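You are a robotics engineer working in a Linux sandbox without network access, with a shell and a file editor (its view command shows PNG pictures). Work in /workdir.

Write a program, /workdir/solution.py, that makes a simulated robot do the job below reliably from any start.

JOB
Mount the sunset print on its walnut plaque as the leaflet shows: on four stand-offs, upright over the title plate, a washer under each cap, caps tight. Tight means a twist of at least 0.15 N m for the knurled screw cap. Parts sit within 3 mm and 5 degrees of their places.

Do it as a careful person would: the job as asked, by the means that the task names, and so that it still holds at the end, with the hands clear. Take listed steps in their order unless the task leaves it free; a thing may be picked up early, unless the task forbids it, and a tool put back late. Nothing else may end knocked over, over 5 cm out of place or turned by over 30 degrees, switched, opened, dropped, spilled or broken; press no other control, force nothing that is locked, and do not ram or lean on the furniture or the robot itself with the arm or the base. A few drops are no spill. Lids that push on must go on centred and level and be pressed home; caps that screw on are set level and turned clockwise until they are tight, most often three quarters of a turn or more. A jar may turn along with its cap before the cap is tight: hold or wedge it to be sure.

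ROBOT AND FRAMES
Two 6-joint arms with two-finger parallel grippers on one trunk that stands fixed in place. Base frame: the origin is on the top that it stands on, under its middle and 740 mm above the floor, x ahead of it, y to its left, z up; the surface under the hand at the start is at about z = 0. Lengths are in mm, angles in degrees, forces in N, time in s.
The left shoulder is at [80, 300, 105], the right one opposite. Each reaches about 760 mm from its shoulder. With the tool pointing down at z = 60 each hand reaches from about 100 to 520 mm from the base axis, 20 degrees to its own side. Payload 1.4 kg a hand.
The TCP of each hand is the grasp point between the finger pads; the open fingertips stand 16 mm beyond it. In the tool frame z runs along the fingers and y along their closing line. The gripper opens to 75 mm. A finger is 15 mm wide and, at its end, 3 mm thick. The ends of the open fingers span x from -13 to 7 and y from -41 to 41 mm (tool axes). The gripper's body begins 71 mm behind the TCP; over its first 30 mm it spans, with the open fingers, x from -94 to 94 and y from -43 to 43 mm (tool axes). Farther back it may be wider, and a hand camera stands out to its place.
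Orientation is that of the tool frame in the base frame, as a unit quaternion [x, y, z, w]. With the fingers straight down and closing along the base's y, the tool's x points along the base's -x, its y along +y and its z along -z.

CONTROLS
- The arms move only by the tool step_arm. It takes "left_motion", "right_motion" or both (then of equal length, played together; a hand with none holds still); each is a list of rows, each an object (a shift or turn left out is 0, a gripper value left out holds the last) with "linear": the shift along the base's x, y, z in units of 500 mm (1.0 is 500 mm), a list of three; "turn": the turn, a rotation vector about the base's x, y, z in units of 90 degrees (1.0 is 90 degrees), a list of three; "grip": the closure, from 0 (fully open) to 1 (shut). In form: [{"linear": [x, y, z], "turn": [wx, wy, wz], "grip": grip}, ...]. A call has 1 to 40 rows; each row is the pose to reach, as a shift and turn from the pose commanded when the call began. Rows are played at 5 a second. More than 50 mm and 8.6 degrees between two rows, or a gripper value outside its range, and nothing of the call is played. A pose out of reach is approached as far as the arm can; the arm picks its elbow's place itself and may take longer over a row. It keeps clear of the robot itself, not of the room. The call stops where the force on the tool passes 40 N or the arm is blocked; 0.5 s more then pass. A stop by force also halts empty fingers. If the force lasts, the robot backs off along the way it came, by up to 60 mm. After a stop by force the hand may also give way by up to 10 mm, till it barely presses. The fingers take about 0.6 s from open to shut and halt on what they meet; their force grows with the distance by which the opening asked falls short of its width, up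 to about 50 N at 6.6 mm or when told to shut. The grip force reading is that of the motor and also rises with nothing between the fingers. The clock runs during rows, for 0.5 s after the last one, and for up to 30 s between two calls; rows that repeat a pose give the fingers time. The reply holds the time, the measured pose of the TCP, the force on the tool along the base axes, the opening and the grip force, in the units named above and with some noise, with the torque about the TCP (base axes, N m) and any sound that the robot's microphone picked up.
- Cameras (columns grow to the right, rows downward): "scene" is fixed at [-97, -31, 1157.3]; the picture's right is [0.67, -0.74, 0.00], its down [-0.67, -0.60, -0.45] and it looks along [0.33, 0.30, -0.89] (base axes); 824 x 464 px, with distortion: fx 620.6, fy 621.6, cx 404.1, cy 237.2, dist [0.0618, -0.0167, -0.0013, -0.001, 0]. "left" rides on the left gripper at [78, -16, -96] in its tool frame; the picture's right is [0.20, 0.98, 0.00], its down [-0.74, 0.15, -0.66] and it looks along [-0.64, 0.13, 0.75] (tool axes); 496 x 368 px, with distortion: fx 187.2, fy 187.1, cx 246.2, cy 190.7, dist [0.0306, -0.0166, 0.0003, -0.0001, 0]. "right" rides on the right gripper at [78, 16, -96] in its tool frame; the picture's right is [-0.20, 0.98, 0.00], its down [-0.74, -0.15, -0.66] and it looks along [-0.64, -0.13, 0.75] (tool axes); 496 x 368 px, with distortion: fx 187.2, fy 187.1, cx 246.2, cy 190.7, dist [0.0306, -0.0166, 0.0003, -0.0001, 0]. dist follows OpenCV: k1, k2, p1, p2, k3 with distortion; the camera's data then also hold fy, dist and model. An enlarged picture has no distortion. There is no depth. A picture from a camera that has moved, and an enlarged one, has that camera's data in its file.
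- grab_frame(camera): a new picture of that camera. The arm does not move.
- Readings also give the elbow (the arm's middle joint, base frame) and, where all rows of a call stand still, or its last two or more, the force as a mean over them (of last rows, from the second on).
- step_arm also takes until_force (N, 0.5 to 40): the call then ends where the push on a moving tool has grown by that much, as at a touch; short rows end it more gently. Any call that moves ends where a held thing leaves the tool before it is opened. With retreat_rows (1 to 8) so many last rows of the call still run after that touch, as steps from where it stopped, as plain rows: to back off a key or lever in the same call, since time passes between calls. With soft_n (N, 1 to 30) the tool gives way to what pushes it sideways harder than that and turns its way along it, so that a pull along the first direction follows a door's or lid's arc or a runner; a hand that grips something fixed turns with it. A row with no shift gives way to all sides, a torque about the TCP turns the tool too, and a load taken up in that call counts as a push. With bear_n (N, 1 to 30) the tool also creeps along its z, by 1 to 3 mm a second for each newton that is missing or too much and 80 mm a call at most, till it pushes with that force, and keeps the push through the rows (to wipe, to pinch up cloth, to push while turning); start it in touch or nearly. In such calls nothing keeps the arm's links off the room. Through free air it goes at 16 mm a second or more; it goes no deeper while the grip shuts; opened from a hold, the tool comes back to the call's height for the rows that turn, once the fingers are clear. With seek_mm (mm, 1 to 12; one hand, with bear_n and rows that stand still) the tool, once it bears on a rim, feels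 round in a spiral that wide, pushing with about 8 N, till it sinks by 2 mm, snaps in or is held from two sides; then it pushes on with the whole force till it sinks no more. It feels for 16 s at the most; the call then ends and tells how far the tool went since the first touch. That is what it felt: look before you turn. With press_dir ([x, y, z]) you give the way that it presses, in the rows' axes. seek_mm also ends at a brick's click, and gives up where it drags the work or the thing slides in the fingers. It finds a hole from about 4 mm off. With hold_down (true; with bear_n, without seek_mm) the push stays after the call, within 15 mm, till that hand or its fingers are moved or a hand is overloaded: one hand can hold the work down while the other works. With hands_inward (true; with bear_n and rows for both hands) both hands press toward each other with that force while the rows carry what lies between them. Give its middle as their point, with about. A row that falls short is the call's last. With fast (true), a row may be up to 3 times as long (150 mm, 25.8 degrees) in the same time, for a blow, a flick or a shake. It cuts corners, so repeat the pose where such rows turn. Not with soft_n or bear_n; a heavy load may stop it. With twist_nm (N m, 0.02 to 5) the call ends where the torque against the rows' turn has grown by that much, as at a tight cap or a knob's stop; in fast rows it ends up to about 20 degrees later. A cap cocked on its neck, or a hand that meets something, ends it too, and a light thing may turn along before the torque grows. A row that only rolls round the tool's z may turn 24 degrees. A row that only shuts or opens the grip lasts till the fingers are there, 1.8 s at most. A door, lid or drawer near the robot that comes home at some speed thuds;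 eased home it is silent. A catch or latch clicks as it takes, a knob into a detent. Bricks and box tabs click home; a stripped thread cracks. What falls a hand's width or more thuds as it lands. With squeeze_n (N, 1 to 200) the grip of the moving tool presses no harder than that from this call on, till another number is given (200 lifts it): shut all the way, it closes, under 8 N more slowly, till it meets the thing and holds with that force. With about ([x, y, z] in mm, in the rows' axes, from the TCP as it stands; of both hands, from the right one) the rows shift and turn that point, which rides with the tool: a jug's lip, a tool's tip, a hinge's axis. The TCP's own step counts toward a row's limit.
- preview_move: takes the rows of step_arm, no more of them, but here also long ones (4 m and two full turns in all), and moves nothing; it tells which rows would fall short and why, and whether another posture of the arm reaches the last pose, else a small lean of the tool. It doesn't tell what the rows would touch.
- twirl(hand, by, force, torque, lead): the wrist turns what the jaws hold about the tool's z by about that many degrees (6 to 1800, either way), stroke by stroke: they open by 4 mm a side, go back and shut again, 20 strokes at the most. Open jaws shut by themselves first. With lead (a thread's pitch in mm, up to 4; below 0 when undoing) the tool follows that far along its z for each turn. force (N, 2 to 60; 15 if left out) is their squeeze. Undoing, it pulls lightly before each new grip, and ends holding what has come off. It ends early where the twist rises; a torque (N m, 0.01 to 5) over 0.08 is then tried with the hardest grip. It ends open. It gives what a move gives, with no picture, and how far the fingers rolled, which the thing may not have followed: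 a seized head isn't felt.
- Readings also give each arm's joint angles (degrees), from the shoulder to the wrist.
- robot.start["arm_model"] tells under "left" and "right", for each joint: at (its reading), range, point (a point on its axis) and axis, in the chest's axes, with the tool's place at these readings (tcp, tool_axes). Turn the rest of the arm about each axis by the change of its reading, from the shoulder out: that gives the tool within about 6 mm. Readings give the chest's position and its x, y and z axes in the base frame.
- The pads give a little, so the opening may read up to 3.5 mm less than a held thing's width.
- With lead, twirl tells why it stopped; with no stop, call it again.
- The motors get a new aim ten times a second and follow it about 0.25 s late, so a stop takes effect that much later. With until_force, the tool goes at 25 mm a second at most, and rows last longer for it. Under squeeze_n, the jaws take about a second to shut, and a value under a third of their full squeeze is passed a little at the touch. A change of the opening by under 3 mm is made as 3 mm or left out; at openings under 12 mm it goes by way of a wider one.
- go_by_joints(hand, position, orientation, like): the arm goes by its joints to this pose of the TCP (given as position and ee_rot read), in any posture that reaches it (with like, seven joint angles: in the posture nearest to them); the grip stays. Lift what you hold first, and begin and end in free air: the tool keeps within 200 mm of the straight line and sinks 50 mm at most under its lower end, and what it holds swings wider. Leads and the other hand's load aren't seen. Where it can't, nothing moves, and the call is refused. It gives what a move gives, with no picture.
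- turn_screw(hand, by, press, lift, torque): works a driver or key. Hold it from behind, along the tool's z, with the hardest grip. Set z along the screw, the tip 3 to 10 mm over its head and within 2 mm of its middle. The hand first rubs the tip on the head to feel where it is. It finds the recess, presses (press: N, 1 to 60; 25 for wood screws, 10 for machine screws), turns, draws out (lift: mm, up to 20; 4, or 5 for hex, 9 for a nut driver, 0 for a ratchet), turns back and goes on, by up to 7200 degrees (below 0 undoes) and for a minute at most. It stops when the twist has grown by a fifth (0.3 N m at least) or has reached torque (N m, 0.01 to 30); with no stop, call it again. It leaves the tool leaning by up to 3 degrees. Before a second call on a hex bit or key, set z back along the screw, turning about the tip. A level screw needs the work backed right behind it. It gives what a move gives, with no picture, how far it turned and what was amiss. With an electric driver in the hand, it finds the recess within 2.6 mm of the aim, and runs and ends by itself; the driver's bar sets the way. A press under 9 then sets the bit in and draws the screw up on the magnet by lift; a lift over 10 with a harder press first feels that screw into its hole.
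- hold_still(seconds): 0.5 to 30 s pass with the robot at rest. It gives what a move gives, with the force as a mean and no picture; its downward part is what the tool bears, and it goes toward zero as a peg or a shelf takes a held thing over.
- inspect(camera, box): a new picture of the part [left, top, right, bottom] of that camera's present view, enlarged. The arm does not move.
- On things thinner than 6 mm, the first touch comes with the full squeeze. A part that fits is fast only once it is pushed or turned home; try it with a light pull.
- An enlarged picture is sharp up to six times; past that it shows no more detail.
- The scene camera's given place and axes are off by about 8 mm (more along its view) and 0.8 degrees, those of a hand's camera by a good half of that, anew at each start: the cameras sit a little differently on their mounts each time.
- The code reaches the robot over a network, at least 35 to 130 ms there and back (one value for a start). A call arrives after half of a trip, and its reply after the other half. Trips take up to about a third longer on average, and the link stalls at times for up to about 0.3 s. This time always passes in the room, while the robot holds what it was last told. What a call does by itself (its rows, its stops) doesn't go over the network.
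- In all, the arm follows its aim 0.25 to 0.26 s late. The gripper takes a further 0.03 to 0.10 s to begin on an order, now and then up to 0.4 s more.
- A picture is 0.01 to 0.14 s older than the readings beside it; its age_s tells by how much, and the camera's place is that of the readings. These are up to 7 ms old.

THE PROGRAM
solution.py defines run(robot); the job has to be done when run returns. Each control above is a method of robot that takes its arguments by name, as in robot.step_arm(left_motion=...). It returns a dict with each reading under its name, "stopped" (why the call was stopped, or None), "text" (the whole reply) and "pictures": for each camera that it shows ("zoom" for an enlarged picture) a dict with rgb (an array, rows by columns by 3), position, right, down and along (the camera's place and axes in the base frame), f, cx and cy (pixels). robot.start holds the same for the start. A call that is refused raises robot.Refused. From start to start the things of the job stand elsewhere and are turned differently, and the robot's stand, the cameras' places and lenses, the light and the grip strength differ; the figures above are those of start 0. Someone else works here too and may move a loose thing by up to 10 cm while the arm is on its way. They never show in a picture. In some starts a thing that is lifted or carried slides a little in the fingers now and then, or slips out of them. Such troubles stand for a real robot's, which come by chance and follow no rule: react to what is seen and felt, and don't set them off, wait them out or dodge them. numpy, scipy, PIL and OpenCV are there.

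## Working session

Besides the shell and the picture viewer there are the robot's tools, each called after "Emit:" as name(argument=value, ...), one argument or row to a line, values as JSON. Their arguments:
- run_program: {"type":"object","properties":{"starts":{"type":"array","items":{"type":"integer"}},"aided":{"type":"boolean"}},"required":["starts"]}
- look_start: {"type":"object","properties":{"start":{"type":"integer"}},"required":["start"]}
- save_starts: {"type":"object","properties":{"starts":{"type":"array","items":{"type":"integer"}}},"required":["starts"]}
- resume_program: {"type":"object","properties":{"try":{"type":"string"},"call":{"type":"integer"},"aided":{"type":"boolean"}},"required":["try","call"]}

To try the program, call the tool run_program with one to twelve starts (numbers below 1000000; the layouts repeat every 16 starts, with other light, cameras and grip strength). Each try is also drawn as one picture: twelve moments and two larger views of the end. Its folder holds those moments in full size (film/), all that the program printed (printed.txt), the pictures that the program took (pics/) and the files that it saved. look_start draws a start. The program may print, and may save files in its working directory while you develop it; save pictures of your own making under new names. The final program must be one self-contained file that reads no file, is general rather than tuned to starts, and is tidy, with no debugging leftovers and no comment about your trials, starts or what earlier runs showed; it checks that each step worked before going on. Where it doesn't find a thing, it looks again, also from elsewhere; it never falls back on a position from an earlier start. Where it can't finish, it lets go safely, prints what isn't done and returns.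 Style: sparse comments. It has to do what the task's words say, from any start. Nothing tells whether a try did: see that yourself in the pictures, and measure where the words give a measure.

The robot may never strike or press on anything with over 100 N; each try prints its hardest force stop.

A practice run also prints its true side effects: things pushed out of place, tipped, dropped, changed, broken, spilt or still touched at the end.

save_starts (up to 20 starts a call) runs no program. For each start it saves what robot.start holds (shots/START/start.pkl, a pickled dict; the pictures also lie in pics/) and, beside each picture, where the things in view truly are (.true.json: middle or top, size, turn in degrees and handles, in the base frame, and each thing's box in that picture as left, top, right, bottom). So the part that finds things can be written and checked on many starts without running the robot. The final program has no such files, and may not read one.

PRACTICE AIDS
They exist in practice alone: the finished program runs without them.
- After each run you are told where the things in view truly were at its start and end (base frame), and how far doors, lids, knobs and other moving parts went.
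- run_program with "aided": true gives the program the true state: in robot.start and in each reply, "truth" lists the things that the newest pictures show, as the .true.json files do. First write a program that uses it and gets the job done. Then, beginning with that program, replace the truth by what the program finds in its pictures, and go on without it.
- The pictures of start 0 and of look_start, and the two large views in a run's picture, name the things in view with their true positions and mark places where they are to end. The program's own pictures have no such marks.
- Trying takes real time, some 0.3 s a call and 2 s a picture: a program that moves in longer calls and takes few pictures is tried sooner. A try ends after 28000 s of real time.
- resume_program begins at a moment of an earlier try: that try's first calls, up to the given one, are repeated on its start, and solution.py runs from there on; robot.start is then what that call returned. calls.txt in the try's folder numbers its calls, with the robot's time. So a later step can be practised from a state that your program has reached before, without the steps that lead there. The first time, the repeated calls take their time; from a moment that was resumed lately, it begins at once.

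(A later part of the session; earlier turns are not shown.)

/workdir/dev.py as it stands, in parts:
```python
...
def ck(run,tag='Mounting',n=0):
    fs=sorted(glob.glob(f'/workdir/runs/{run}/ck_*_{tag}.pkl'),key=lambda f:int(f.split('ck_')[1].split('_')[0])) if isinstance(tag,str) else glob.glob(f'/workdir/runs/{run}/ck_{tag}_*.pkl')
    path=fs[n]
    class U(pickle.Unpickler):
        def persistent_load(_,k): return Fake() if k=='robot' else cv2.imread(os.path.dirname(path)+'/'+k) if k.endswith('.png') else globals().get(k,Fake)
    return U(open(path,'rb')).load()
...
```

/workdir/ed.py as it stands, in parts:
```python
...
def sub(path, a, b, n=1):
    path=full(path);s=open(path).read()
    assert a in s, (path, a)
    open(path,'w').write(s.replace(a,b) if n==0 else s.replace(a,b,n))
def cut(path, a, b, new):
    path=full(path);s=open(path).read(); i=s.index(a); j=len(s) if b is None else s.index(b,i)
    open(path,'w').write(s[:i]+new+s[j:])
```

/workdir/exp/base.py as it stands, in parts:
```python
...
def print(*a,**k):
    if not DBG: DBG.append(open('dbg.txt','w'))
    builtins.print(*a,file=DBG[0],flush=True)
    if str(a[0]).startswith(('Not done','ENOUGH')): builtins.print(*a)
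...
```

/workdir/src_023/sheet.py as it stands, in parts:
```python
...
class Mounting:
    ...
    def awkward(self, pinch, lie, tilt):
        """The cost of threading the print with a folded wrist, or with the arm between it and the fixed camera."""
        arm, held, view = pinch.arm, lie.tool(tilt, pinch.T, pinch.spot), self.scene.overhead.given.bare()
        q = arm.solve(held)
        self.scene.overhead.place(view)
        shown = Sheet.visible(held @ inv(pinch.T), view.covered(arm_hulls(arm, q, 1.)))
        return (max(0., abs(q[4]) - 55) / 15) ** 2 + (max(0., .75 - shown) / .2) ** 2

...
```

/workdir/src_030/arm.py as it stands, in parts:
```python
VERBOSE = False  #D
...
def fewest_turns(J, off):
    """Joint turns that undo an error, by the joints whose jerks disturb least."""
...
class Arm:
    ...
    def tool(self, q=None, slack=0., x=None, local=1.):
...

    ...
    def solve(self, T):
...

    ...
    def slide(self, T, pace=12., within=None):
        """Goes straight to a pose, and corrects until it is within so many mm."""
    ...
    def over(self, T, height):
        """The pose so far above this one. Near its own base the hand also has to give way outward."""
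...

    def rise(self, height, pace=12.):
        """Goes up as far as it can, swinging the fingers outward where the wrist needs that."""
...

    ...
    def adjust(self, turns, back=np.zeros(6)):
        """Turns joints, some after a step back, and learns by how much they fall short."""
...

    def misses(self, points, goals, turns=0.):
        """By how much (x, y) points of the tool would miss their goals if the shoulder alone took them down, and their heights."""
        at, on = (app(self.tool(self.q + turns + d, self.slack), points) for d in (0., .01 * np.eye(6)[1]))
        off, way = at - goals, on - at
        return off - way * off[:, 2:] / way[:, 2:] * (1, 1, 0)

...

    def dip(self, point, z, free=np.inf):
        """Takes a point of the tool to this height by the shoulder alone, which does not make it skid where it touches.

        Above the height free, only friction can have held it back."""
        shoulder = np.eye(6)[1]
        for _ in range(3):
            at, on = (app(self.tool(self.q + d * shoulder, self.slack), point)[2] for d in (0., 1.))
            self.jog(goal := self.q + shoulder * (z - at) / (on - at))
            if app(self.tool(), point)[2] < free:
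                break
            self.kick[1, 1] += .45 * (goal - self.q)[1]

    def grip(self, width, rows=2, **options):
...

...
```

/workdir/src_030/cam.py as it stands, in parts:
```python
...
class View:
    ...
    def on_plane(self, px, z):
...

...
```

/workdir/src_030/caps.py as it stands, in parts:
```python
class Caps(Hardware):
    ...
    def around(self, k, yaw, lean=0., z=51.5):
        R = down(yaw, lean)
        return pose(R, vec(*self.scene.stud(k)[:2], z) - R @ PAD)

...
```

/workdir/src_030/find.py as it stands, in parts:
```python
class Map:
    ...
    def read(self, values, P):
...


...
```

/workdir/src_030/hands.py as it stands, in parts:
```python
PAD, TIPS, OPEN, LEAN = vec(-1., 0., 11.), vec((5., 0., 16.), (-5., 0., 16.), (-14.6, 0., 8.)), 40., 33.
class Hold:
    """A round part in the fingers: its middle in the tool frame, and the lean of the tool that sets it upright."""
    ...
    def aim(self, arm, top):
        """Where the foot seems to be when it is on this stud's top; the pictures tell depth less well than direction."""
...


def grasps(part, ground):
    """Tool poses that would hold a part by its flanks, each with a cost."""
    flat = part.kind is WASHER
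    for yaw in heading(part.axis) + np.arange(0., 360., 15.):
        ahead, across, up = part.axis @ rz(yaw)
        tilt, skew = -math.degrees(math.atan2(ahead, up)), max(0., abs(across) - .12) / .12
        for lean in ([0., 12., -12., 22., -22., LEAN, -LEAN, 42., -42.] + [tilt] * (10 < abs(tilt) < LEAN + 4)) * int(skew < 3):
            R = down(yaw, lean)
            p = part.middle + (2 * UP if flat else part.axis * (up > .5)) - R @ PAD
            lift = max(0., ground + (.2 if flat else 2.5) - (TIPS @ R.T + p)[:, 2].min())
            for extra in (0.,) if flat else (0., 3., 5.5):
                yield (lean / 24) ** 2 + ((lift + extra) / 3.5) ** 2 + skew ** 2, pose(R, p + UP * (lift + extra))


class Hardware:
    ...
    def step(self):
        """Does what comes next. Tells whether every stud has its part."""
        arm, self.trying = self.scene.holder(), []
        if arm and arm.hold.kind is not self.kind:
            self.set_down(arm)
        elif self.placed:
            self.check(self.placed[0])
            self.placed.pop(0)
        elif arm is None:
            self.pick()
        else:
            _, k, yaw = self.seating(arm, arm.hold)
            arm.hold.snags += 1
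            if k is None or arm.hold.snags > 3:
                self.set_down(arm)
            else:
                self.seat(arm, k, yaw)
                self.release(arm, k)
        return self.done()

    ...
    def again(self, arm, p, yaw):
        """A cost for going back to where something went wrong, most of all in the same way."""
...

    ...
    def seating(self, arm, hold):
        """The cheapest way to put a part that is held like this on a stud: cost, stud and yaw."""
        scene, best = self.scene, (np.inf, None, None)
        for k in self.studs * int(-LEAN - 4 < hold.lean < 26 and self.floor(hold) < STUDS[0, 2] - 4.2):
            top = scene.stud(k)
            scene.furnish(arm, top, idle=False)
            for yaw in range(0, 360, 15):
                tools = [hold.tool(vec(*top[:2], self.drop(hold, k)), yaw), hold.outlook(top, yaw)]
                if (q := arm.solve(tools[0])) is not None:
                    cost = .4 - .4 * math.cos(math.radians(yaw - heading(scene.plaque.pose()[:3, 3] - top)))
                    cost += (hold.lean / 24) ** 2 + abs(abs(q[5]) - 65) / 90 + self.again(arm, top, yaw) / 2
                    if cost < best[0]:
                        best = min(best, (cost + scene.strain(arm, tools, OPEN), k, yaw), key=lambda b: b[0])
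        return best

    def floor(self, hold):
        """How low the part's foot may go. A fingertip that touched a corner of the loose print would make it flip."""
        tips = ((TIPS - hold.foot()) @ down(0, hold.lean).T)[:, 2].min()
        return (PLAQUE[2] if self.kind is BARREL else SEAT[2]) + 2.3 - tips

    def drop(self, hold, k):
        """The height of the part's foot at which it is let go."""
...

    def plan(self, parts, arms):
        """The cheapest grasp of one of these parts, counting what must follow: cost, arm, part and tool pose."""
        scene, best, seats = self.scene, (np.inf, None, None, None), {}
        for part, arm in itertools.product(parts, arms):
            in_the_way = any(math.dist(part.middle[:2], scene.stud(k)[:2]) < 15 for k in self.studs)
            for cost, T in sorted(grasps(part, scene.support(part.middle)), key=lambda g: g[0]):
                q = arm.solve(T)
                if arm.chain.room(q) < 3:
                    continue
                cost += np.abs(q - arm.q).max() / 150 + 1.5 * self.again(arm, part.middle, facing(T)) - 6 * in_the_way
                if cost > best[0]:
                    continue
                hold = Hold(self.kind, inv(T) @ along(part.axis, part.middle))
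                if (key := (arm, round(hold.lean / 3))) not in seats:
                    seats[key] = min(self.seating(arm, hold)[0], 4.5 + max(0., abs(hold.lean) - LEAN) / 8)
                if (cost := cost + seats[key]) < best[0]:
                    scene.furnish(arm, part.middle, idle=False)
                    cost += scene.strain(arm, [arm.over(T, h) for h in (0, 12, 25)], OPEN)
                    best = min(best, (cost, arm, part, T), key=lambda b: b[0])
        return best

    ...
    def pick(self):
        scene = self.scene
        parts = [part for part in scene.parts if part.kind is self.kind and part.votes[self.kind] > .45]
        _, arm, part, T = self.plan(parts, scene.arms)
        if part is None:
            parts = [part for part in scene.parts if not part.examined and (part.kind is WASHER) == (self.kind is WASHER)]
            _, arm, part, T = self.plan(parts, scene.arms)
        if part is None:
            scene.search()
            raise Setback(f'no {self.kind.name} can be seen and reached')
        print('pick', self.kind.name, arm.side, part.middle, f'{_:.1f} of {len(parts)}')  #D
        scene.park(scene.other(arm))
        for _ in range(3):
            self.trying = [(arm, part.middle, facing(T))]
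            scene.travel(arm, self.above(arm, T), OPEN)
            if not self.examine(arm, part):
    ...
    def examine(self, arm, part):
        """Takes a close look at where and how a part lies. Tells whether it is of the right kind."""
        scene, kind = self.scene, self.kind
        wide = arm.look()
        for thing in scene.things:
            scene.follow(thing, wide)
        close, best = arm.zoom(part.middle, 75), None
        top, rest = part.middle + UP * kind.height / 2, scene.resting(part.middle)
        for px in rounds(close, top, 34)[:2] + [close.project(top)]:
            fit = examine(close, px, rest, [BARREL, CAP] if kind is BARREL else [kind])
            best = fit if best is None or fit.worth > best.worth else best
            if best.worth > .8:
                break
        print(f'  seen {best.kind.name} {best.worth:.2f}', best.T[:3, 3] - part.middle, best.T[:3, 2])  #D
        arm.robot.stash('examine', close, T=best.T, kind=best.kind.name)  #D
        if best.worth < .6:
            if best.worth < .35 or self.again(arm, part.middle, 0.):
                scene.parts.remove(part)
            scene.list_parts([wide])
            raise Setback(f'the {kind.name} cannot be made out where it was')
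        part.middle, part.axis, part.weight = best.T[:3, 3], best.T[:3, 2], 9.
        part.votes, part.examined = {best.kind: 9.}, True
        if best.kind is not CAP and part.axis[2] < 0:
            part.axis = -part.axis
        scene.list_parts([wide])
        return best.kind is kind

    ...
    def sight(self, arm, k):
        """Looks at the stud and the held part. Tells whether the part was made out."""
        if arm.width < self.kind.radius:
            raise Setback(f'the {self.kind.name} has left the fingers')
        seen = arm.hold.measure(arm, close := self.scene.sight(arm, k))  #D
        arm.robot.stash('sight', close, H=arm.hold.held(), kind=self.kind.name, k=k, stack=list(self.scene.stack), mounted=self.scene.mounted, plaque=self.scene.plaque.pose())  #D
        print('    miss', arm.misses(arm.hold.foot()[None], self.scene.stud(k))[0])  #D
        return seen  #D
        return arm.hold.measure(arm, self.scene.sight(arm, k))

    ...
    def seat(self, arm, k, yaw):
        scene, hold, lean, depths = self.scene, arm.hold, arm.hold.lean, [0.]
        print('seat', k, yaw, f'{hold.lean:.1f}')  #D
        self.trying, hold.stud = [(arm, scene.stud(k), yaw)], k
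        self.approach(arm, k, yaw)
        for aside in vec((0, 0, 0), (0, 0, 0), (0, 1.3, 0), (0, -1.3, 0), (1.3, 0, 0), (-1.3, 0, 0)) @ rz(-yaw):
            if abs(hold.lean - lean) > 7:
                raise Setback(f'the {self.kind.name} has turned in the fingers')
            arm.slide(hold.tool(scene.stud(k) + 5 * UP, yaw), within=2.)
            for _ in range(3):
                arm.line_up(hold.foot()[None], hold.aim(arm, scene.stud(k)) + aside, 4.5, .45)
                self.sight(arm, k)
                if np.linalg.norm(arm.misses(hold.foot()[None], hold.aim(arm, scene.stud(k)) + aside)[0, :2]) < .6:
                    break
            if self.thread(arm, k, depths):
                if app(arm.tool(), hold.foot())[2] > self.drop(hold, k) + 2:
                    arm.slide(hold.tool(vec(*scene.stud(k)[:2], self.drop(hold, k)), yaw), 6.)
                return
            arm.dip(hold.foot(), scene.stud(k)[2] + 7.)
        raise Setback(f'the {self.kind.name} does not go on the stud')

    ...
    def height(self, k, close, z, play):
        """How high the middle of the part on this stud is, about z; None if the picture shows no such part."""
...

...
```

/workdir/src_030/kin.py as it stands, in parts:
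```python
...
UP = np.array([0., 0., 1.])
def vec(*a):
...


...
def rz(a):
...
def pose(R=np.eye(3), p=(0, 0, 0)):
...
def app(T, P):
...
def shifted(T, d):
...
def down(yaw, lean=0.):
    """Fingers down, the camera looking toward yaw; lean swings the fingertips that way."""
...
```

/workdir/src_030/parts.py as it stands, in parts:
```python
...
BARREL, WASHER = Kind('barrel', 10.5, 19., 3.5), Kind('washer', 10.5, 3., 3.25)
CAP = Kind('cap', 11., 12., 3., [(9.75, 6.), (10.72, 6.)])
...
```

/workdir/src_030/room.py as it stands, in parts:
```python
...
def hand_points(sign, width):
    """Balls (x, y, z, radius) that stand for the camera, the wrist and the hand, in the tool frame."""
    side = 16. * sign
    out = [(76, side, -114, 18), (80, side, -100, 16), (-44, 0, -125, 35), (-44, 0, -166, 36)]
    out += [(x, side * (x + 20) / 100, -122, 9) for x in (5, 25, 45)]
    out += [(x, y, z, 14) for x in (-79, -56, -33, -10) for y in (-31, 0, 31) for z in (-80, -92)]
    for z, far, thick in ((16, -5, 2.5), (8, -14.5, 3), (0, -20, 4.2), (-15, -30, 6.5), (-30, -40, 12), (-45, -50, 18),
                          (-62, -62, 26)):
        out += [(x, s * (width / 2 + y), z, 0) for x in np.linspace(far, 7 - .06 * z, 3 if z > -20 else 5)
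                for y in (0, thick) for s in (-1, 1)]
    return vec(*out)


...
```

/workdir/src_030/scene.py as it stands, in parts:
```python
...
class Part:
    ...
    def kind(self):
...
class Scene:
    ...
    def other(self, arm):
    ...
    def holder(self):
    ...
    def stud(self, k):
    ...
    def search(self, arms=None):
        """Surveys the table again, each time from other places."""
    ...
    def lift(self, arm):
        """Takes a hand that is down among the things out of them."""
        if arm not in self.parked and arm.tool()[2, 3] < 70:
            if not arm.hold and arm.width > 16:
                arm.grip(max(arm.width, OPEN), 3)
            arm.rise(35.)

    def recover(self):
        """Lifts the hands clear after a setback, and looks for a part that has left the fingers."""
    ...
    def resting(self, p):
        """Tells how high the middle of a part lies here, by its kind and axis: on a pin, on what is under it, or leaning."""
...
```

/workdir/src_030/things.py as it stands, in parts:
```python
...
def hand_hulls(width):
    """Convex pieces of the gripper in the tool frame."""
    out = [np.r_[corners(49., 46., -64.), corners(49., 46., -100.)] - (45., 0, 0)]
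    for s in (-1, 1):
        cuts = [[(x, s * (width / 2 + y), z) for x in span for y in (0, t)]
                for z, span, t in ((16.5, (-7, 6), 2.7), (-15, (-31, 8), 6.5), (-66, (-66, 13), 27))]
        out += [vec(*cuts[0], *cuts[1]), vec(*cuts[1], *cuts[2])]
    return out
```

```bash
cd /workdir && cat t35.py; python3 t35.py 029 031 2>&1 | tail -30; grep -n "find_plaque\|line_up\|scene.recover\|scene.lift" src/sheet.py; cat ed.py
```

```text
exec(open('dev.py').read())
import collections
out=collections.defaultdict(list)
for d in sorted(sum((glob.glob(f'runs/{r}_start*') for r in sys.argv[1:]),[])):
    run=d[5:];L=pickle.load(open(d+'/log.pkl','rb'));K=pickle.load(open(d+'/keep.pkl','rb'))[0]
    cks=sorted(int(f.split('ck_')[1].split('_')[0]) for f in glob.glob(d+'/ck_*_Caps.pkl'))
    for a,b in zip(cks,cks[1:]):
        idx=[i for i in range(a+1,b+1) if 'twist_nm' in L[i]['args']]
        if not idx: continue
        S=ck(run,b)[0];side='left' if 'left_motion' in L[idx[0]]['args'] else 'right';arm=getattr(S,side)
        prev=None
        for i in range(idx[0]-1,b):
            e=L[i]
            if e['name'] not in('step_arm','go_by_joints') or not e['out']: continue
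            A=e['args'];rows=A.get(side+'_motion',[{}])
            ty='settle' if e['name']=='go_by_joints' else ('slow' if not A.get('fast') else 'stroke') if 'twist_nm' in A else 'back' if A.get('fast') else ('shut' if rows[0]['grip']>.9 else 'open'+('_twist' if prev=='twist' else '')) if 'grip' in rows[0] else 'twist' if e['out'][side+'_width']<30 else 'slide'
            prev=ty
            T=arm.tool(arm.angles(e['out']));z=app(T,TIPS)[:,2].min()
            out[ty].append(z)
        lean=math.degrees(math.asin(T[2,0]))
for k,v in out.items(): print(k,len(v),np.percentile(v,[0,1,5,25,50,75,95,100]))
shut 664 [40.59 43.24 44.46 45.65 46.35 47.16 48.27 50.34]
stroke 353 [41.24 42.08 43.64 44.82 45.56 46.42 48.29 51.  ]
open 490 [40.85 41.77 43.19 44.57 45.32 46.22 47.97 50.03]
back 577 [42.55 43.16 44.45 45.69 46.44 47.39 48.51 50.04]
slide 603 [40.57 41.78 43.24 45.7  46.46 47.29 48.41 50.35]
slow 224 [40.26 41.91 43.7  44.96 45.8  46.9  48.38 50.27]
twist 391 [42.78 42.94 43.97 45.09 45.76 46.58 47.74 49.46]
open_twist 87 [42.56 42.74 43.54 44.71 45.43 46.17 47.28 48.72]
settle 91 [42.92 42.99 43.72 44.9  45.5  46.58 47.3  49.26]
158:        self.scene.recover()
397:            scene.find_plaque(arm)
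def full(p): return p if p.endswith('.py') else f'/workdir/src/{p}.py'
def sub(path, a, b, n=1):
    path=full(path);s=open(path).read()
    assert a in s, (path, a)
    open(path,'w').write(s.replace(a,b) if n==0 else s.replace(a,b,n))
def cut(path, a, b, new):
    path=full(path);s=open(path).read(); i=s.index(a); j=len(s) if b is None else s.index(b,i)
    open(path,'w').write(s[:i]+new+s[j:])
```

```bash
cd /workdir && cat t31.py; python3 t31.py 029 031 2>&1 | tail -40
```

```text
import pickle,sys,glob,numpy as np
np.set_printoptions(precision=0,suppress=True,linewidth=200)
rows=[]
for d in sorted(sum((glob.glob(f'runs/{r}_start*') for r in sys.argv[1:]),[])):
    try: L=pickle.load(open(d+'/log.pkl','rb'));K=pickle.load(open(d+'/keep.pkl','rb'))[0]
    except Exception as e: continue
    groups=[]
    for k in K:
        if k['tag']!='sight': 
            if k['tag'] in('examine','check'): groups.append(None)
            continue
        key=(k['kind'],k['k'])
        if groups and groups[-1] and groups[-1][0]==key: groups[-1][1].append(k)
        else: groups.append((key,[k]))
    for g in filter(None,groups):
        (kind,kk),ks=g
        a,b=ks[0]['call'],ks[-1]['call']
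        side=next(L[i]['args']['camera'] for i in range(a,0,-1) if L[i]['args'].get('camera') in ('left','right'))
        c=ks[min(1,len(ks)-1)]['call']
        o=L[c]['out']
        if side+'_joint angles' not in o:
            o=next(L[i]['out'] for i in range(c,0,-1) if L[i]['out'] and side+'_joint angles' in L[i]['out'])
        q=np.array(o[side+'_joint angles'])[[0,1,3,4,5,6]]
        steps=sum(L[i]['name']=='step_arm' for i in range(a,b))
        rows.append((d[5:],kind,kk,side,q,steps,len(ks)))
pickle.dump(rows,open('seats.pkl','wb'))
Q=np.array([r[4] for r in rows]);S=np.array([r[5] for r in rows]);N=np.array([r[6] for r in rows])
print(len(rows),'mean steps',S.mean())
for j,edges in ((2,(0,35,45,55,65,80,100,120,180)),(3,(-90,30,50,60,70,75,78,81,100)),(4,(0,40,60,75,85,95,105,120,140,180))):
    for lo,hi in zip(edges,edges[1:]):
        m=(Q[:,j]>=lo)&(Q[:,j]<hi)
        if m.any(): print('joint',j,lo,hi,'n',m.sum(),'steps med %.0f mean %.1f max %d'%(np.median(S[m]),S[m].mean(),S[m].max()),'sights %.1f'%N[m].mean(),'>35: %.2f'%(S[m]>35).mean())
for r in sorted(rows,key=lambda r:-r[5])[:32]: print(*r)
joint 3 70 75 n 53 steps med 8 mean 13.8 max 81 sights 5.3 >35: 0.09
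joint 3 75 78 n 32 steps med 9 mean 13.8 max 59 sights 5.2 >35: 0.09
joint 3 78 81 n 3 steps med 139 mean 161.0 max 339 sights 19.7 >35: 0.67
joint 4 60 75 n 13 steps med 32 mean 64.9 max 339 sights 13.0 >35: 0.46
joint 4 75 85 n 13 steps med 8 mean 9.1 max 16 sights 3.8 >35: 0.00
joint 4 85 95 n 236 steps med 6 mean 8.2 max 75 sights 4.1 >35: 0.02
joint 4 95 105 n 21 steps med 8 mean 7.6 max 16 sights 3.9 >35: 0.00
joint 4 105 120 n 8 steps med 28 mean 32.0 max 81 sights 11.8 >35: 0.38
031_start111 cap 0 right [ 62.  53.  42.  78.  74. 116.] 339 35
031_start127 cap 0 right [ 62.  54.  41.  80.  75. 116.] 139 21
031_start118 cap 3 left [-58.  37.  77.  66.  60.  98.] 133 45
029_start106 barrel 3 left [ -8.  30.  91.  73. 119. -72.] 81 40
031_start111 cap 1 right [ 65.  30.  77.  70.  91. -62.] 75 24
031_start114 cap 1 right [ 66.  31.  81.  76. 105. -69.] 59 20
031_start143 washer 0 right [60. 54. 43. 73. 69. 98.] 52 16
029_start100 washer 0 right [64. 36. 68. 75. 87. 82.] 47 16
031_start127 washer 0 right [ 60.  50.  51.  69.  68. 103.] 45 9
031_start111 washer 0 right [ 60.  51.  49.  72.  67. 114.] 44 7
031_start130 washer 0 right [  76.   53.   47.   77.  112. -105.] 43 10
031_start111 barrel 2 right [ 54.  40.  61.  76.  90. -99.] 37 7
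031_start129 washer 1 left [-11. -10. 127.  63.  90.  66.] 37 14
029_start99 cap 0 left [-68.  -3. 120.  65.  92. -69.] 35 15
031_start127 barrel 2 right [  54.   40.   62.   76.   90. -101.] 34 9
031_start146 cap 2 right [ 55.  35.  73.  72. 105. -92.] 33 8
031_start134 cap 3 left [-57.  37.  76.  67.  62.  97.] 32 11
029_start101 washer 2 left [-25.  33.  75.  76.  90. -70.] 30 12
029_start100 cap 0 right [63. 33. 72. 73. 85. 91.] 27 5
031_start111 cap 0 right [32. 38. 66. 74. 88. 73.] 27 7
031_start113 cap 1 left [-12. -10. 126.  64.  89.  63.] 27 14
031_start111 cap 3 left [ 26.   6. 110.  62.  88. -70.] 23 8
029_start101 cap 2 left [-24.  30.  80.  74.  90. -83.] 22 7
029_start96 washer 3 left [-28.  24.  87.  68.  92. -62.] 22 6
031_start146 washer 0 right [  76.   52.   48.   76.  111. -106.] 22 5
029_start105 washer 2 left [-42. -15. 128.  63.  93. -73.] 21 9
029_start101 cap 3 left [-34.   1. 117.  68.  91. -64.] 20 11
031_start143 barrel 2 right [  55.   40.   62.   76.   90. -101.] 17 6
029_start101 barrel 1 left [-23.  27.  82.  75.  89.  70.] 16 5
029_start96 barrel 1 left [-21. -11. 126.  66.  91.  68.] 16 4
031_start111 barrel 3 left [ 31.  11. 104.  68.  95. -67.] 16 4
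031_start114 barrel 2 right [ 44.  39.  63.  75.  80. -61.] 16 4
```

```bash
cd /workdir && cp -r src src_031 && grep -n "line_up" src/*.py; sed -n 150,165p src/sheet.py; sed -n 385,402p src/sheet.py; cat dev.py; cat t1.py; cat t32.py; cat src/parts.py | sed -n 60,164p
```

```text
src/arm.py:263:    def line_up(self, points, goals, height, within, over=2.5):
src/arm.py:278:        print('    line_up gave up', off)  #D
src/hands.py:298:                arm.line_up(hold.foot()[None], hold.aim(arm, scene.stud(k)) + aside, 4.5, .45)
        if self.retreat:
            self.withdraw()
            self.lost = self.scene.holder() is None
        arm = self.scene.holder()
        if arm and not self.holds(arm):
            self.scene.stray, arm.hold, self.lost = pose(p=(*arm.hold.pose()[:2, 3], PRINT[2])), None, True
        elif arm:
            self.pinch.snags += 1
        self.scene.recover()

    def give_up(self):
        """Lays the print where that is easiest."""
        if arm := self.scene.holder():
            rest = self.scene.rest
            lies = [self.on_studs()] + [Lie(pose(rz(yaw), rest[:3, 3] + PRINT[2] * UP), rest, REST) for yaw in range(0, 360, 15)]
            self.scene.hand_room(arm)
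        scene, before = self.scene, self.scene.plaque.pose()
        scene.park(scene.other(arm))
        tilt = self.carry(arm, self.on_studs())
        near = math.dist(arm.chain.base, before[:3, 3]) < 450
        hidden = near and scene.vantage([scene.other(arm)], app(arm.hold.pose(), SHEET), 280.)[0] > 7.5
        if hidden:
            self.carry(arm, self.on_studs(), 30 * arm.chain.sign - heading(before[:3, 3] - arm.chain.base))
        seen = self.measure(arm)
        scene.park(scene.other(arm))
        if hidden:
            self.carry(arm, self.on_studs())
        if not self.follow_plaque(arm.look(), arm.hold, 4.) and not seen:
            scene.find_plaque(arm)
        print('  lay tilt', tilt, gap(scene.plaque.pose(), before))  #D
        if stride(scene.plaque.pose(), before) > 15:
            raise Setback('the plaque is not where it was')
        self.feel(arm)
        self.lower(arm, self.on_studs(), tilt)
import json,pickle,glob,os,sys,time
for f in 'kin cam edge things belief arm find parts room scene hands sheet caps'.split()+os.environ.get('MORE','').split():
    exec(compile(open(f'/workdir/src/{f}.py').read(),f'/workdir/src/{f}.py','exec'))
from tile import tile
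np.set_printoptions(precision=2,suppress=True,linewidth=170)
def loadpic(path):
    d=json.load(open(path[:-4]+'.json'));d['rgb']=cv2.imread(path)[:,:,::-1].copy();return d
def load(path): return View(loadpic(path))
def draw(v,T,model,z=2,im=None,col=(255,255,0)):
    if im is None: im=cv2.resize((v.rgb[:,:,::-1]*(.6+.4*v.open[...,None])).astype(np.uint8),None,fx=z,fy=z,interpolation=cv2.INTER_CUBIC)
    eye=app(inv(T),v.T[:3,3])
    for e in model(eye,v):
        if not len(e.P):continue
        P,_=e.seen_from(eye);px=v.pix(app(inv(v.T)@T,P))
        for p in px[v.clear(px)]: cv2.circle(im,tuple(np.round(((p+.5)*z-.5)*16).astype(int).tolist()),14,col,-1,cv2.LINE_AA,4)
    return im
class Fake: pass
def survey_data(d):
    """arms and views of a logged survey run"""
    L=pickle.load(open(d+'/log.pkl','rb'));r=Fake();r.start=dict(L[0]['out']);r.start['pictures']={c:loadpic(f'{d}/pics/000_{c}.png') for c in ('left','right')}
    B=Belief();arms={s:Arm(r,s,B) for s in ('left','right')};views={s:[arms[s].make_view(r.start['pictures'][s])] for s in arms}
    files={s:sorted(glob.glob(f'{d}/pics/*_{s}.png'))[1:] for s in arms};cmd={s:a.chain.fk(a.q) for s,a in arms.items()};truth={}
    for e in L:
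        for t in e['out'].get('truth') or []: truth[(t['name'],tuple(t['centre']))]=t
        if e['name']=='step_arm':
            for s,a in arms.items():
                if s+'_motion' in e['args']:
                    w=e['args'][s+'_motion'][-1];cmd[s]=moved(cmd[s],np.r_[vec(*w['linear'])*500,vec(*w['turn'])*90]);a.aim=a.chain.ik(cmd[s]);a.note(e['out'])
        if e['name']=='grab_frame':
            s=e['args']['camera'];p=loadpic(files[s].pop(0));a=arms[s];a.q=a.chain.ik(View(p).T@inv(a.mount));views[s].append(a.make_view(p))
    return r,B,arms,views,list(truth.values())
def unstash(k):
    v=View.__new__(View);v.__dict__.update(k['view']);v.rgb=cv2.imdecode(v.jpg,1);v.open=cv2.imdecode(v.mask,0).astype(np.float32);v.img=(v.rgb*v.gain).astype(np.float32);return v
def _set(v,d):
    v.__dict__.update(d)
    if 'img' not in d: v.img=(v.rgb*v.gain).astype(np.float32);v.open=np.unpackbits(v.open)[:v.h*v.w].reshape(v.h,v.w).astype(np.float32)
def _copy(v):
    c=View.__new__(View);c.__dict__.update(v.__dict__);return c
View.__setstate__,View.__copy__=_set,_copy
def ck(run,tag='Mounting',n=0):
    fs=sorted(glob.glob(f'/workdir/runs/{run}/ck_*_{tag}.pkl'),key=lambda f:int(f.split('ck_')[1].split('_')[0])) if isinstance(tag,str) else glob.glob(f'/workdir/runs/{run}/ck_{tag}_*.pkl')
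    path=fs[n]
    class U(pickle.Unpickler):
        def persistent_load(_,k): return Fake() if k=='robot' else cv2.imread(os.path.dirname(path)+'/'+k) if k.endswith('.png') else globals().get(k,Fake)
    return U(open(path,'rb')).load()
RUNS={0:'023_start16',2:'022_start2',3:'023_start19',4:'023_start20',5:'023_start21',6:'022_start6',7:'023_start23',8:'022_start8',9:'023_start25',11:'023_start27',12:'023_start28',14:'023_start30',15:'023_start31'}
def layout(s):
    if s in RUNS: return ck(RUNS[s])[0]
    S=ck({1:'023_start17',10:'023_start26',13:'022_start13'}[s],'Hardware',-1)[0];S.stack=[39.]*4;S.parts=[p for p in S.parts if p.kind is not BARREL];return S
exec(open('dev.py').read())
def sim(s):
    S=layout(s);S.stray=None
    HOME=lambda a:vec(-75.*a.chain.sign,-10.,98.,80.,0.,-60.*a.chain.sign)
    for a in S.arms: a.q=a.aim=HOME(a);a.hold=None;a.width=22.
    S.parked=set(S.arms)
    t=time.time();M=Mounting(S);print('==',s,S.plaque.pose()[:2,3].round(),end=' ')
    def go(arm,q,width=None):
        S.furnish(arm);p=None if q is None else S.room.route(arm,arm.q,q,arm.width)
        if p is None: print('   NO PATH',q is not None and S.room.clearance(arm,[q],arm.width,arm.hold))
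        elif len(p)>3: print('   long',len(p))
        if q is not None: arm.q=q
        S.parked.discard(arm)
    S.travel=go
    def regard(arms,P,d):
        try:
            a=S.regard(arms,P,d);e=(a.tool()@a.lens())[:3,3]-P.mean(0);v=a.wide.bare();v.T=a.tool()@a.lens();o=S.other(a);print('      dist',round(np.linalg.norm(e)),'elev',round(np.degrees(np.arcsin(unit(e)[2]))),'face',o.hold and round(np.degrees(np.arcsin(unit(e)@o.hold.pose()[:3,2]))),'vis',v.covered(a.hulls()+(arm_hulls(o,o.q,1.) if o.hold else [])).clear(v.project(P)).mean().round(2),a.q.round())
        except Setback as e: print('   FAIL',e)
    p=M.first_pinch();arm=p.arm;tilt=M.tilt(p,M.lying());held,flat,back=M.lying().stations(p,tilt)
    go(arm,leaning(arm,shifted(back,45*UP)));arm.q=arm.solve(shifted(held,30*UP));print('   take tilt',tilt)
    S.things.remove(S.print)
    for _ in range(4):
        arm.hold=Sheet(M.at,arm,inv(p.T),p.spot,M.SLIP);M.pinch=p;arm.width=1.
        m=M.next_meeting()
        if not m:break
        q,P=m;b=q.arm;S.park(b);go(arm,arm.solve(P@p.T));regard([b],app(P,SHEET),280.);b.width=38.;go(b,leaning(b,P@shifted(q.T,2*q.away)));b.q=b.solve(P@q.T)
        arm.hold=None;arm.width=38.;b.hold=Sheet(M.at,b,inv(q.T),q.spot,M.SLIP);arm.q=leaning(arm,shifted(P@shifted(p.T,2*p.away),45*UP));S.park(arm);arm,p=b,q
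    lie=M.on_studs();tilt=M.tilt(p,lie);T=lie.tool(p,tilt);M.carry(arm,lie);c=S.vantage([S.other(arm)],app(arm.hold.pose(),SHEET),280.)[0];print('   vantage',c,math.dist(S.other(arm).chain.base,S.plaque.pose()[:3,3]));M.carry(arm,lie,(c>7.5)*(30*arm.chain.sign-heading(S.plaque.pose()[:3,3]-arm.chain.base)))
    print('   lay tilt',tilt);regard([S.other(arm)],app(arm.hold.pose(),SHEET),280.);S.park(S.other(arm));M.carry(arm,lie)
    arm.hold=None;P=S.stray=S.plaque.pose()@pose(p=vec(0,8.7,51.3));regard(S.arms,app(P,SHEET),260.)
    print(f'   {time.time()-t:.0f}s')
for s in (eval(sys.argv[1]) if len(sys.argv)>1 else range(16)): sim(s)
exec(open('dev.py').read())
for run in sys.argv[1:]:
    S,st=ck(run);M=st[0][1]
    L=pickle.load(open(f'runs/{run}/log.pkl','rb'))
    p=M.first_pinch();tilt=M.tilt(p,M.lying());held,flat,back=M.lying().stations(p,tilt)
    arm=p.arm
    print(run,p.name,tilt,'q',arm.solve(flat))
    for nm,T in(('back',back),('flat',flat)):
        S.hand_room(arm,0.)
        print(nm,'clear',S.room.clearance(arm,[arm.solve(T)],GAP),'studs in tool',[app(inv(T),S.stud(k)).round().tolist() for k in range(4)])
        P,_=arm_points(arm,[arm.solve(T)],GAP);d=S.room.distance(P)[0];i=np.argsort(d)[:4]
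        print([(app(inv(T),P[0,j,:3]).round().tolist(),P[0,j,3],round(d[j],1)) for j in i])
    print(flat.round(2))
    """A pose at p with its z along this axis."""
    turn = np.cross(UP, axis)
    angle = math.degrees(math.atan2(np.linalg.norm(turn), axis[2]))
    return pose(rotv(angle * unit(turn + (1e-9, 0, 0))), p)


def misfit(view, kind, T):
    """How much speaks against a steel part lying like this: wood within its outline, knurls on its face, a hole in a closed end."""
    def colours(P):
        px = view.project(app(T, P))
        return sample(view.img, px[None])[0], view.clear(px)

    c, seen = colours(np.concatenate([7 * circle(12) + (0, 0, z * kind.height) for z in (-.4, 0, .4)]))
    out = .3 * soft(np.maximum(is_pine(c), is_walnut(c)) @ seen / max(1, seen.sum()), .6, .9)
    way = unit(app(inv(T), view.T[:3, 3]))
    face = np.concatenate([r * circle(16) for r in (1.5, 5., 6.5, 8.)]) + UP * math.copysign(kind.height / 2, way[2])
    (c, seen), *beside = (colours(face + d) for d in ((0, 0, 0), (.8, 0, 0), (0, .8, 0)))
    if abs(way[2]) > .25 and seen.mean() > .9:
        out += .25 * soft(sum(np.abs(light(b) - light(c))[16:].mean() for b, _ in beside), .05, .12)
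        hole = np.percentile(light(c[16:32]), 25) - light(c[:16]).mean()
        out += .3 * soft(hole, .08, .2) * (kind is CAP and way[2] > 0)
    return out


def examine(view, px, rest, kinds):
    """Tries the ways in which a part could lie at this pixel, and gives the best fit. rest tells how high it would lie."""
    def lying(kind, axis, px, end, deg, reaches):
        face = axis * end * kind.height / 2
        T = along(axis, view.on_plane(px, rest(kind, axis) + face[2]) - face)
        zoom = view.f[0] / np.linalg.norm(T[:3, 3] - view.T[:3, 3])
        model = functools.partial(kind.model, mirror=abs(axis[2]) < .3)
        fit = track([view], model, T, doubt((4., 4., 1.), deg), [r * zoom for r in reaches] + [4, 2.5], swell=.15)
        share = (fit.share() + fit.share(black_edge)) / 2 if kind is WASHER else fit.share() - misfit(view, kind, fit.T)
        fit.kind, fit.worth = kind, share * soft(fit.hits(), 15, 45) - .03 * (axis[2] < .98) - .05 * (abs(axis[2]) < .3)
        return fit

    def attempt(kind, tilt, bearing, deg, end=1):
        fit = lying(kind, rz(bearing) @ ry(tilt) @ UP, px, end, deg, (3.5, 1.6))
        axis, middle = fit.T[:3, 2:].T
        if 0 < tilt < 90 and fit.worth > .45:
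            fit = lying(kind, axis, view.project(middle), 0, 4., (1.2,))
        return fit

    fits = [attempt(kind, 0, 0, 1.5) for kind in kinds]
    if max(f.worth for f in fits) < .85:
        toward = heading(view.T[:3, 3] - view.on_plane(px, rest(kinds[0], UP)))
        for kind in kinds:
            fits += [attempt(kind, 28, toward + b, 8.) for b in range(0, 360, 60)]
            if kind is WASHER:
                fits += [attempt(kind, 52, b, 10., 0) for b in range(0, 360, 30)]
            else:
                fits += [attempt(kind, 90, b, (1.5, 1.5, 15.), 0) for b in range(0, 360 if kind is CAP else 180, 23)]
                fits += [attempt(kind, 90, toward + b, (1.5, 1.5, 15.)) for b in range(-50, 51, 25)]
            if kind is CAP:
                fits += [attempt(kind, 32, toward + b, 8., 0) for b in range(120, 241, 30)] + [attempt(kind, 180, 0, 1.5, -1)]
    return max(fits, key=lambda f: f.worth)


def band(values, step, inner, outer):
    """Means over a ring round every cell."""
    n = int(outer / step) + 1
    r = step * np.hypot(*np.mgrid[-n:n + 1, -n:n + 1])
    kernel = (soft(r, outer + step / 2, outer - step / 2) * soft(r, inner - step / 2, inner + step / 2)).astype(np.float32)
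    return cv2.filter2D(values.astype(np.float32), -1, kernel / kernel.sum())


def discs(view, z=17., middle=None, span=360.):
    """Round tops of a part's size in a picture: kind, pixel and score of each."""
    step = 1.5
    x, y = view.T[:2, 3] if middle is None else middle[:2]
    grid = Map(step, (x - span, x + span), (y - span, y + span))
    c, weight = grid.seen(view, z)
    shown = weight > .03
    whole = (band(shown, step, -9, 9.) > .97) & (band(shown, step, 13., 19.) > .6)
    steel, black, lit = is_steel(c), is_black(c), light(c)

    def around(values):
        return band(values * shown, step, 13.5, 19.) / np.maximum(band(shown, step, 13.5, 19.), .1)

    hole = band(lit, step, 5., 8.5) - band(lit, step, -9, 2.2)
    ground = np.maximum.reduce([is_table(c), is_pine(c), is_walnut(c), is_hills(c)])
    scores = (band(steel, step, 4.5, 9.) - around(steel)) * soft(around(ground), .3, .7), \
        (band(black, step, 4.5, 9.) - around(black)) * soft(around(ground), .2, .6)
    out = []
    for dark, score in enumerate(scores):
        score = cv2.GaussianBlur(score, (0, 0), .8) * whole
        for i, j in zip(*np.nonzero((score > .35) & (score == ndimage.maximum_filter(score, 15)))):
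            near = hole[max(i - 2, 0):i + 3, max(j - 2, 0):j + 3].max()
            kind = WASHER if dark else BARREL if near > .25 else CAP
            out.append((kind, view.project(vec(*grid.xy[i, j], z)), score[i, j], weight[i, j], near))
    return out


def rounds(view, top, span):
    """Pixels where a close picture shows a round outline of a part's size, the clearest first."""
    grid = Map(1, (top[0] - span, top[0] + span), (top[1] - span, top[1] + span))
    c, weight = grid.seen(view, top[2])
    c, score = np.log(c + 10.), 0.
    for d in circle(24):
        (a, seen), (b, _) = ((np.roll(c, shift, (0, 1)), np.roll(weight, shift, (0, 1)))
                             for shift in (np.round(-r * d[:2]).astype(int) for r in (8.3, 12.2)))
        score = score + soft(np.linalg.norm(a - b, axis=-1), .05, .22) * (seen > 0) / 24
    score = cv2.GaussianBlur(score * (weight > 0), (0, 0), .8)[12:-12, 12:-12]
    peaks = np.argwhere((score > .45) & (score == ndimage.maximum_filter(score, 11)))
    return [view.project(vec(*grid.xy[i + 12, j + 12], top[2])) for i, j in sorted(peaks, key=lambda at: -score[tuple(at)])]
```

```bash
cd /workdir && python3 - <<'E'
from ed import *
# wing
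sub('room',"""(-30, -40, 12), (-45, -50, 18),
                          (-62, -62, 26)):""","""(-30, -42, 12), (-45, -58, 18),
                          (-51, -86, 22), (-64, -86, 27)):""")
sub('things',"""        out += [vec(*cuts[0], *cuts[1]), vec(*cuts[1], *cuts[2])]""",
"""        wing = [(x, s * (width / 2 + y), z) for x, z, t in ((-56, -44, 18), (-86, -50, 24), (-86, -66, 27), (-56, -66, 27)) for y in (3, t)]
        out += [vec(*cuts[0], *cuts[1]), vec(*cuts[1], *cuts[2]), vec(*wing)]""")
# line_up
cut('arm',"    def misses(","    def dip(",'''    def misses(self, point, goal, turns=0.):
        """By how much (x, y) a point of the tool would miss its goal if the shoulder alone took it down, and its height."""
        at, on = (app(self.tool(self.q + turns + d, self.slack), point) for d in (0., .01 * np.eye(6)[1]))
        off, way = at - goal, on - at
        return off - way * off[2] / way[2] * (1, 1, 0)

    def line_up(self, point, goal):
        """Brings a point of the tool close over its goal. Joints move in jerks, so as few as will do are tried until it fits."""
        scale = vec(.45, .45, 2.5)
        for n in range(30):
            off = self.misses(point, goal)
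            left, slipped_on = (off - 4.5 * UP) / scale, off[2] < -1.5 and np.linalg.norm(off[:2]) < 3
            if np.linalg.norm(left) < 1 + n / 30 or slipped_on:
                return
            J = np.stack([(self.misses(point, goal, .01 * d) - off) * 100 for d in np.eye(6)], -1)
            turns = fewest_turns(J / scale[:, None], left)
            back = np.where(np.abs(J[2]) > .5, np.sign(J[2]), -np.sign(self.slack + 1e-6))
            start = self.q  #D
            self.adjust(turns, .6 * back * (turns != 0) * (np.abs(turns) < .35))
            if VERBOSE: print('      up', n, off.round(1).tolist(), turns, self.q - start)  #D
        print('    line_up gave up', off)  #D

''')
sub('hands',"arm.misses(arm.hold.foot()[None], self.scene.stud(k))[0]","arm.misses(arm.hold.foot(), self.scene.stud(k))")
sub('hands',"arm.line_up(hold.foot()[None], hold.aim(arm, scene.stud(k)) + aside, 4.5, .45)","arm.line_up(hold.foot(), hold.aim(arm, scene.stud(k)) + aside)")
sub('hands',"arm.misses(hold.foot()[None], hold.aim(arm, scene.stud(k)) + aside)[0, :2]","arm.misses(hold.foot(), hold.aim(arm, scene.stud(k)) + aside)[:2]")
# unscrew
sub('hands','''

def grasps(part, ground):''','''
    def unscrew(self, arm):
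        """Turns a cap back before it is lifted off a stud, since its thread may have caught."""
        if self.kind is CAP and self.stud is not None:
            foot = app(arm.tool(), self.foot())
            with contextlib.suppress(Setback):
                arm.slide(pose(rz(25), foot) @ shifted(arm.tool(), -foot))


def grasps(part, ground):''')
sub('scene',"""                arm.grip(max(arm.width, OPEN), 3)
            arm.rise(35.)""","""                arm.grip(max(arm.width, OPEN), 3)
            elif isinstance(arm.hold, Hold):
                arm.hold.unscrew(arm)
            arm.rise(35.)""")
# seating
sub('hands',"""self.again(arm, top, yaw) / 2
""","""self.again(arm, top, yaw) / 2
                    cost += (max(0., 60 - q[2]) / 6) ** 2 + (max(0., abs(q[4]) - 10) / 12) ** 2
""")
sub('hands',"""            _, k, yaw = self.seating(arm, arm.hold)
            arm.hold.snags += 1
            if k is None or arm.hold.snags > 3:
""","""            cost, k, yaw = self.seating(arm, arm.hold)
            arm.hold.snags += 1
            if k is None or arm.hold.snags > 3 or cost > 6.5 and self.handy(self.scene.other(arm)):
""")
sub('hands','''    def floor(self, hold):''','''    def handy(self, arm):
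        """Whether this arm could seat an upright part with ease."""
        return self.seating(arm, Hold(self.kind, pose(down(0, 0).T, PAD + UP)))[0] < 2.5

    def floor(self, hold):''')
# flat washers, examine
sub('hands',"[arm.over(T, h) for h in (0, 12, 25)]","[arm.over(T, h) for h in (1.5 * (self.kind is WASHER), 12, 25)]")
sub('hands',"""        top, rest = part.middle + UP * kind.height / 2, scene.resting(part.middle)
""","""        top = part.middle + UP * kind.height / 2
""")
sub('hands',"examine(close, px, rest, [","examine(close, px, scene.resting(close.on_plane(px, top[2])), [")
sub('hands',"""        if part is None:
            scene.search()
""","""        if part is None:
            scene.parts = [part for part in scene.parts if part.kind is not self.kind]
            scene.search()
""")
sub('caps','''        R = down(yaw, lean)
        return pose(R, vec(*self.scene.stud(k)[:2], z) - R @ PAD)''','''        """The tool's pose at this cap. The fingers keep farther from the print while no cap holds it down."""
        R, loose = down(yaw, lean), self.HOME + CAP.height / 2 not in self.scene.stack
        return pose(R, vec(*self.scene.stud(k)[:2], z + 2 * loose) - R @ PAD)''')
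E
sed -n 1,133p src/kin.py | grep -n "def down\|def facing\|def shifted\|def pose\|def moved" -A6; grep -n "class Chain" -A45 src/kin.py | head -80
```

```text
54:def pose(R=np.eye(3), p=(0, 0, 0)):
55-    T = np.eye(4)
56-    T[:3, :3], T[:3, 3] = R, p
57-    return T
58-
59-
60-def inv(T):
--
68:def shifted(T, d):
69-    return pose(T[:3, :3], T[:3, 3] + d)
70-
71-
72-def heading(v):
73-    return math.degrees(math.atan2(v[1], v[0]))
74-
--
76:def down(yaw, lean=0.):
77-    """Fingers down, the camera looking toward yaw; lean swings the fingertips that way."""
78-    return rz(yaw) @ ry(180. - lean)
79-
80-
81:def facing(T):
82-    """The yaw of a tool pose whose fingers point down."""
83-    return heading(np.cross(T[:3, 1], UP))
84-
85-
86-class Chain:
87-    """Kinematics of one arm. Angles: base, shoulder, elbow, wrist pitch, wrist yaw, roll."""
86:class Chain:
87-    """Kinematics of one arm. Angles: base, shoulder, elbow, wrist pitch, wrist yaw, roll."""
88-    SHOULDER, UPPER, FORE, DROP, WRIST = 20., 264., 245., 60., 74.
89-    HAND = vec(-44., 0., -166.3)
90-
91-    def __init__(self, side, model, chest_z):
92-        self.sign = 1. if side == 'right' else -1.
93-        self.base = vec(*model['point'][0][:2], chest_z)
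94-        lim = np.array([self.angles(r) for r in np.array(model['range']).T])
95-        self.lo, self.hi = lim.min(0), lim.max(0)
96-
97-    def angles(self, j):
98-        return vec(self.sign * j[0], j[1], j[3], j[4], self.sign * (90. - j[5]), self.sign * j[6])
99-
100-    def frames(self, q):
101-        R = rz(q[0])
102-        out = [pose(R, self.base)]
103-        for step, turn in (((self.SHOULDER, 0, 0), ry(q[1])), ((0, 0, self.UPPER), ry(q[2] - 90.)),
104-                           ((self.FORE, 0, self.DROP), ry(q[3])), ((self.WRIST, 0, 0), rz(q[4])),
105-                           ((0, 0, 0), rx(q[5]))):
106-            out.append(out[-1] @ pose(turn, step))
107-        return out + [out[-1] @ pose(ry(90.)) @ pose(p=-self.HAND)]
108-
109-    def fk(self, q):
110-        return self.frames(q)[-1]
111-
112-    def ik(self, T):
113-        w = app(T, self.HAND) - self.base
114-        a1 = heading(w)
115-        M = rz(-a1) @ T[:3, :3] @ ry(-90.)
116-        a5 = math.degrees(math.asin(np.clip(M[1, 0], -1, 1)))
117-        pitch = math.degrees(math.atan2(-M[2, 0], M[0, 0]))
118-        a6 = math.degrees(math.atan2(-M[1, 2], M[1, 1]))
119-        r = math.hypot(w[0], w[1]) - self.SHOULDER - self.WRIST * math.cos(math.radians(pitch))
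120-        h = w[2] + self.WRIST * math.sin(math.radians(pitch))
121-        d, fore = math.hypot(r, h), math.hypot(self.FORE, self.DROP)
122-        if not abs(self.UPPER - fore) + 1 < d < self.UPPER + fore - .01:
123-            return None
124-        a2 = math.degrees(math.atan2(r, h) - math.acos((self.UPPER ** 2 + d * d - fore ** 2) / (2 * self.UPPER * d)))
125-        bend = 180. - math.degrees(math.acos((self.UPPER ** 2 + fore ** 2 - d * d) / (2 * self.UPPER * fore)))
126-        a3 = bend + math.degrees(math.atan2(self.DROP, self.FORE))
127-        return vec(a1, a2, a3, wrap(pitch - a2 - a3 + 90.), a5, a6)
128-
129-    def room(self, q):
130-        """Degrees left to the nearest joint limit or to the stretched elbow."""
131-        if q is None:
```

```bash
cd /workdir && python3 - <<'E'
from ed import *
sub('hands',"""                    cost += (max(0., 60 - q[2]) / 6) ** 2 + (max(0., abs(q[4]) - 10) / 12) ** 2
""","""                    cost += awkward(q)
""")
sub('hands','''def grasps(part, ground):''','''def awkward(q):
    """A cost for a stretched elbow or a bent wrist, with which fine moves come out jerky."""
    return np.sum((np.maximum((60 - q[2], q[3] - 75, abs(q[4]) - 10), 0) / (6, 4, 12)) ** 2)


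def grasps(part, ground):''')
E
cat > t36.py <<'E'
exec(open('dev.py').read())
# seat choices at checkpoints where a part is held
for run in sys.argv[1:]:
    for f in sorted(glob.glob(f'runs/{run}/ck_*'),key=lambda f:int(f.split('ck_')[1].split('_')[0])):
        if 'Hardware' not in f and 'Caps' not in f: continue
        n=int(f.split('ck_')[1].split('_')[0]);S,st=ck(run,n);H=st[0][1];arm=S.holder()
        if arm is None or not isinstance(arm.hold,Hold) or H.placed: continue
        c,k,yaw=H.seating(arm,arm.hold)
        q=None if k is None else arm.solve(arm.hold.tool(vec(*S.stud(k)[:2],H.drop(arm.hold,k)),yaw)).round()
        o=S.other(arm);co=H.seating(o,Hold(H.kind,pose(down(0,0).T,PAD+UP)))
        print(run,n,H.kind.name,arm.side,f'lean {arm.hold.lean:.0f} cost {c:.1f}',k,yaw,q,f'other {co[0]:.1f}','RELAY' if c>6.5 and co[0]<2.5 else '',flush=True)
E
python3 t36.py 031_start111 031_start130 031_start118 029_start106 2>&1 | grep -v "^  "
```

```text
Traceback (most recent call last):
ValueError: invalid literal for int() with base 10: 'img119.png'
```

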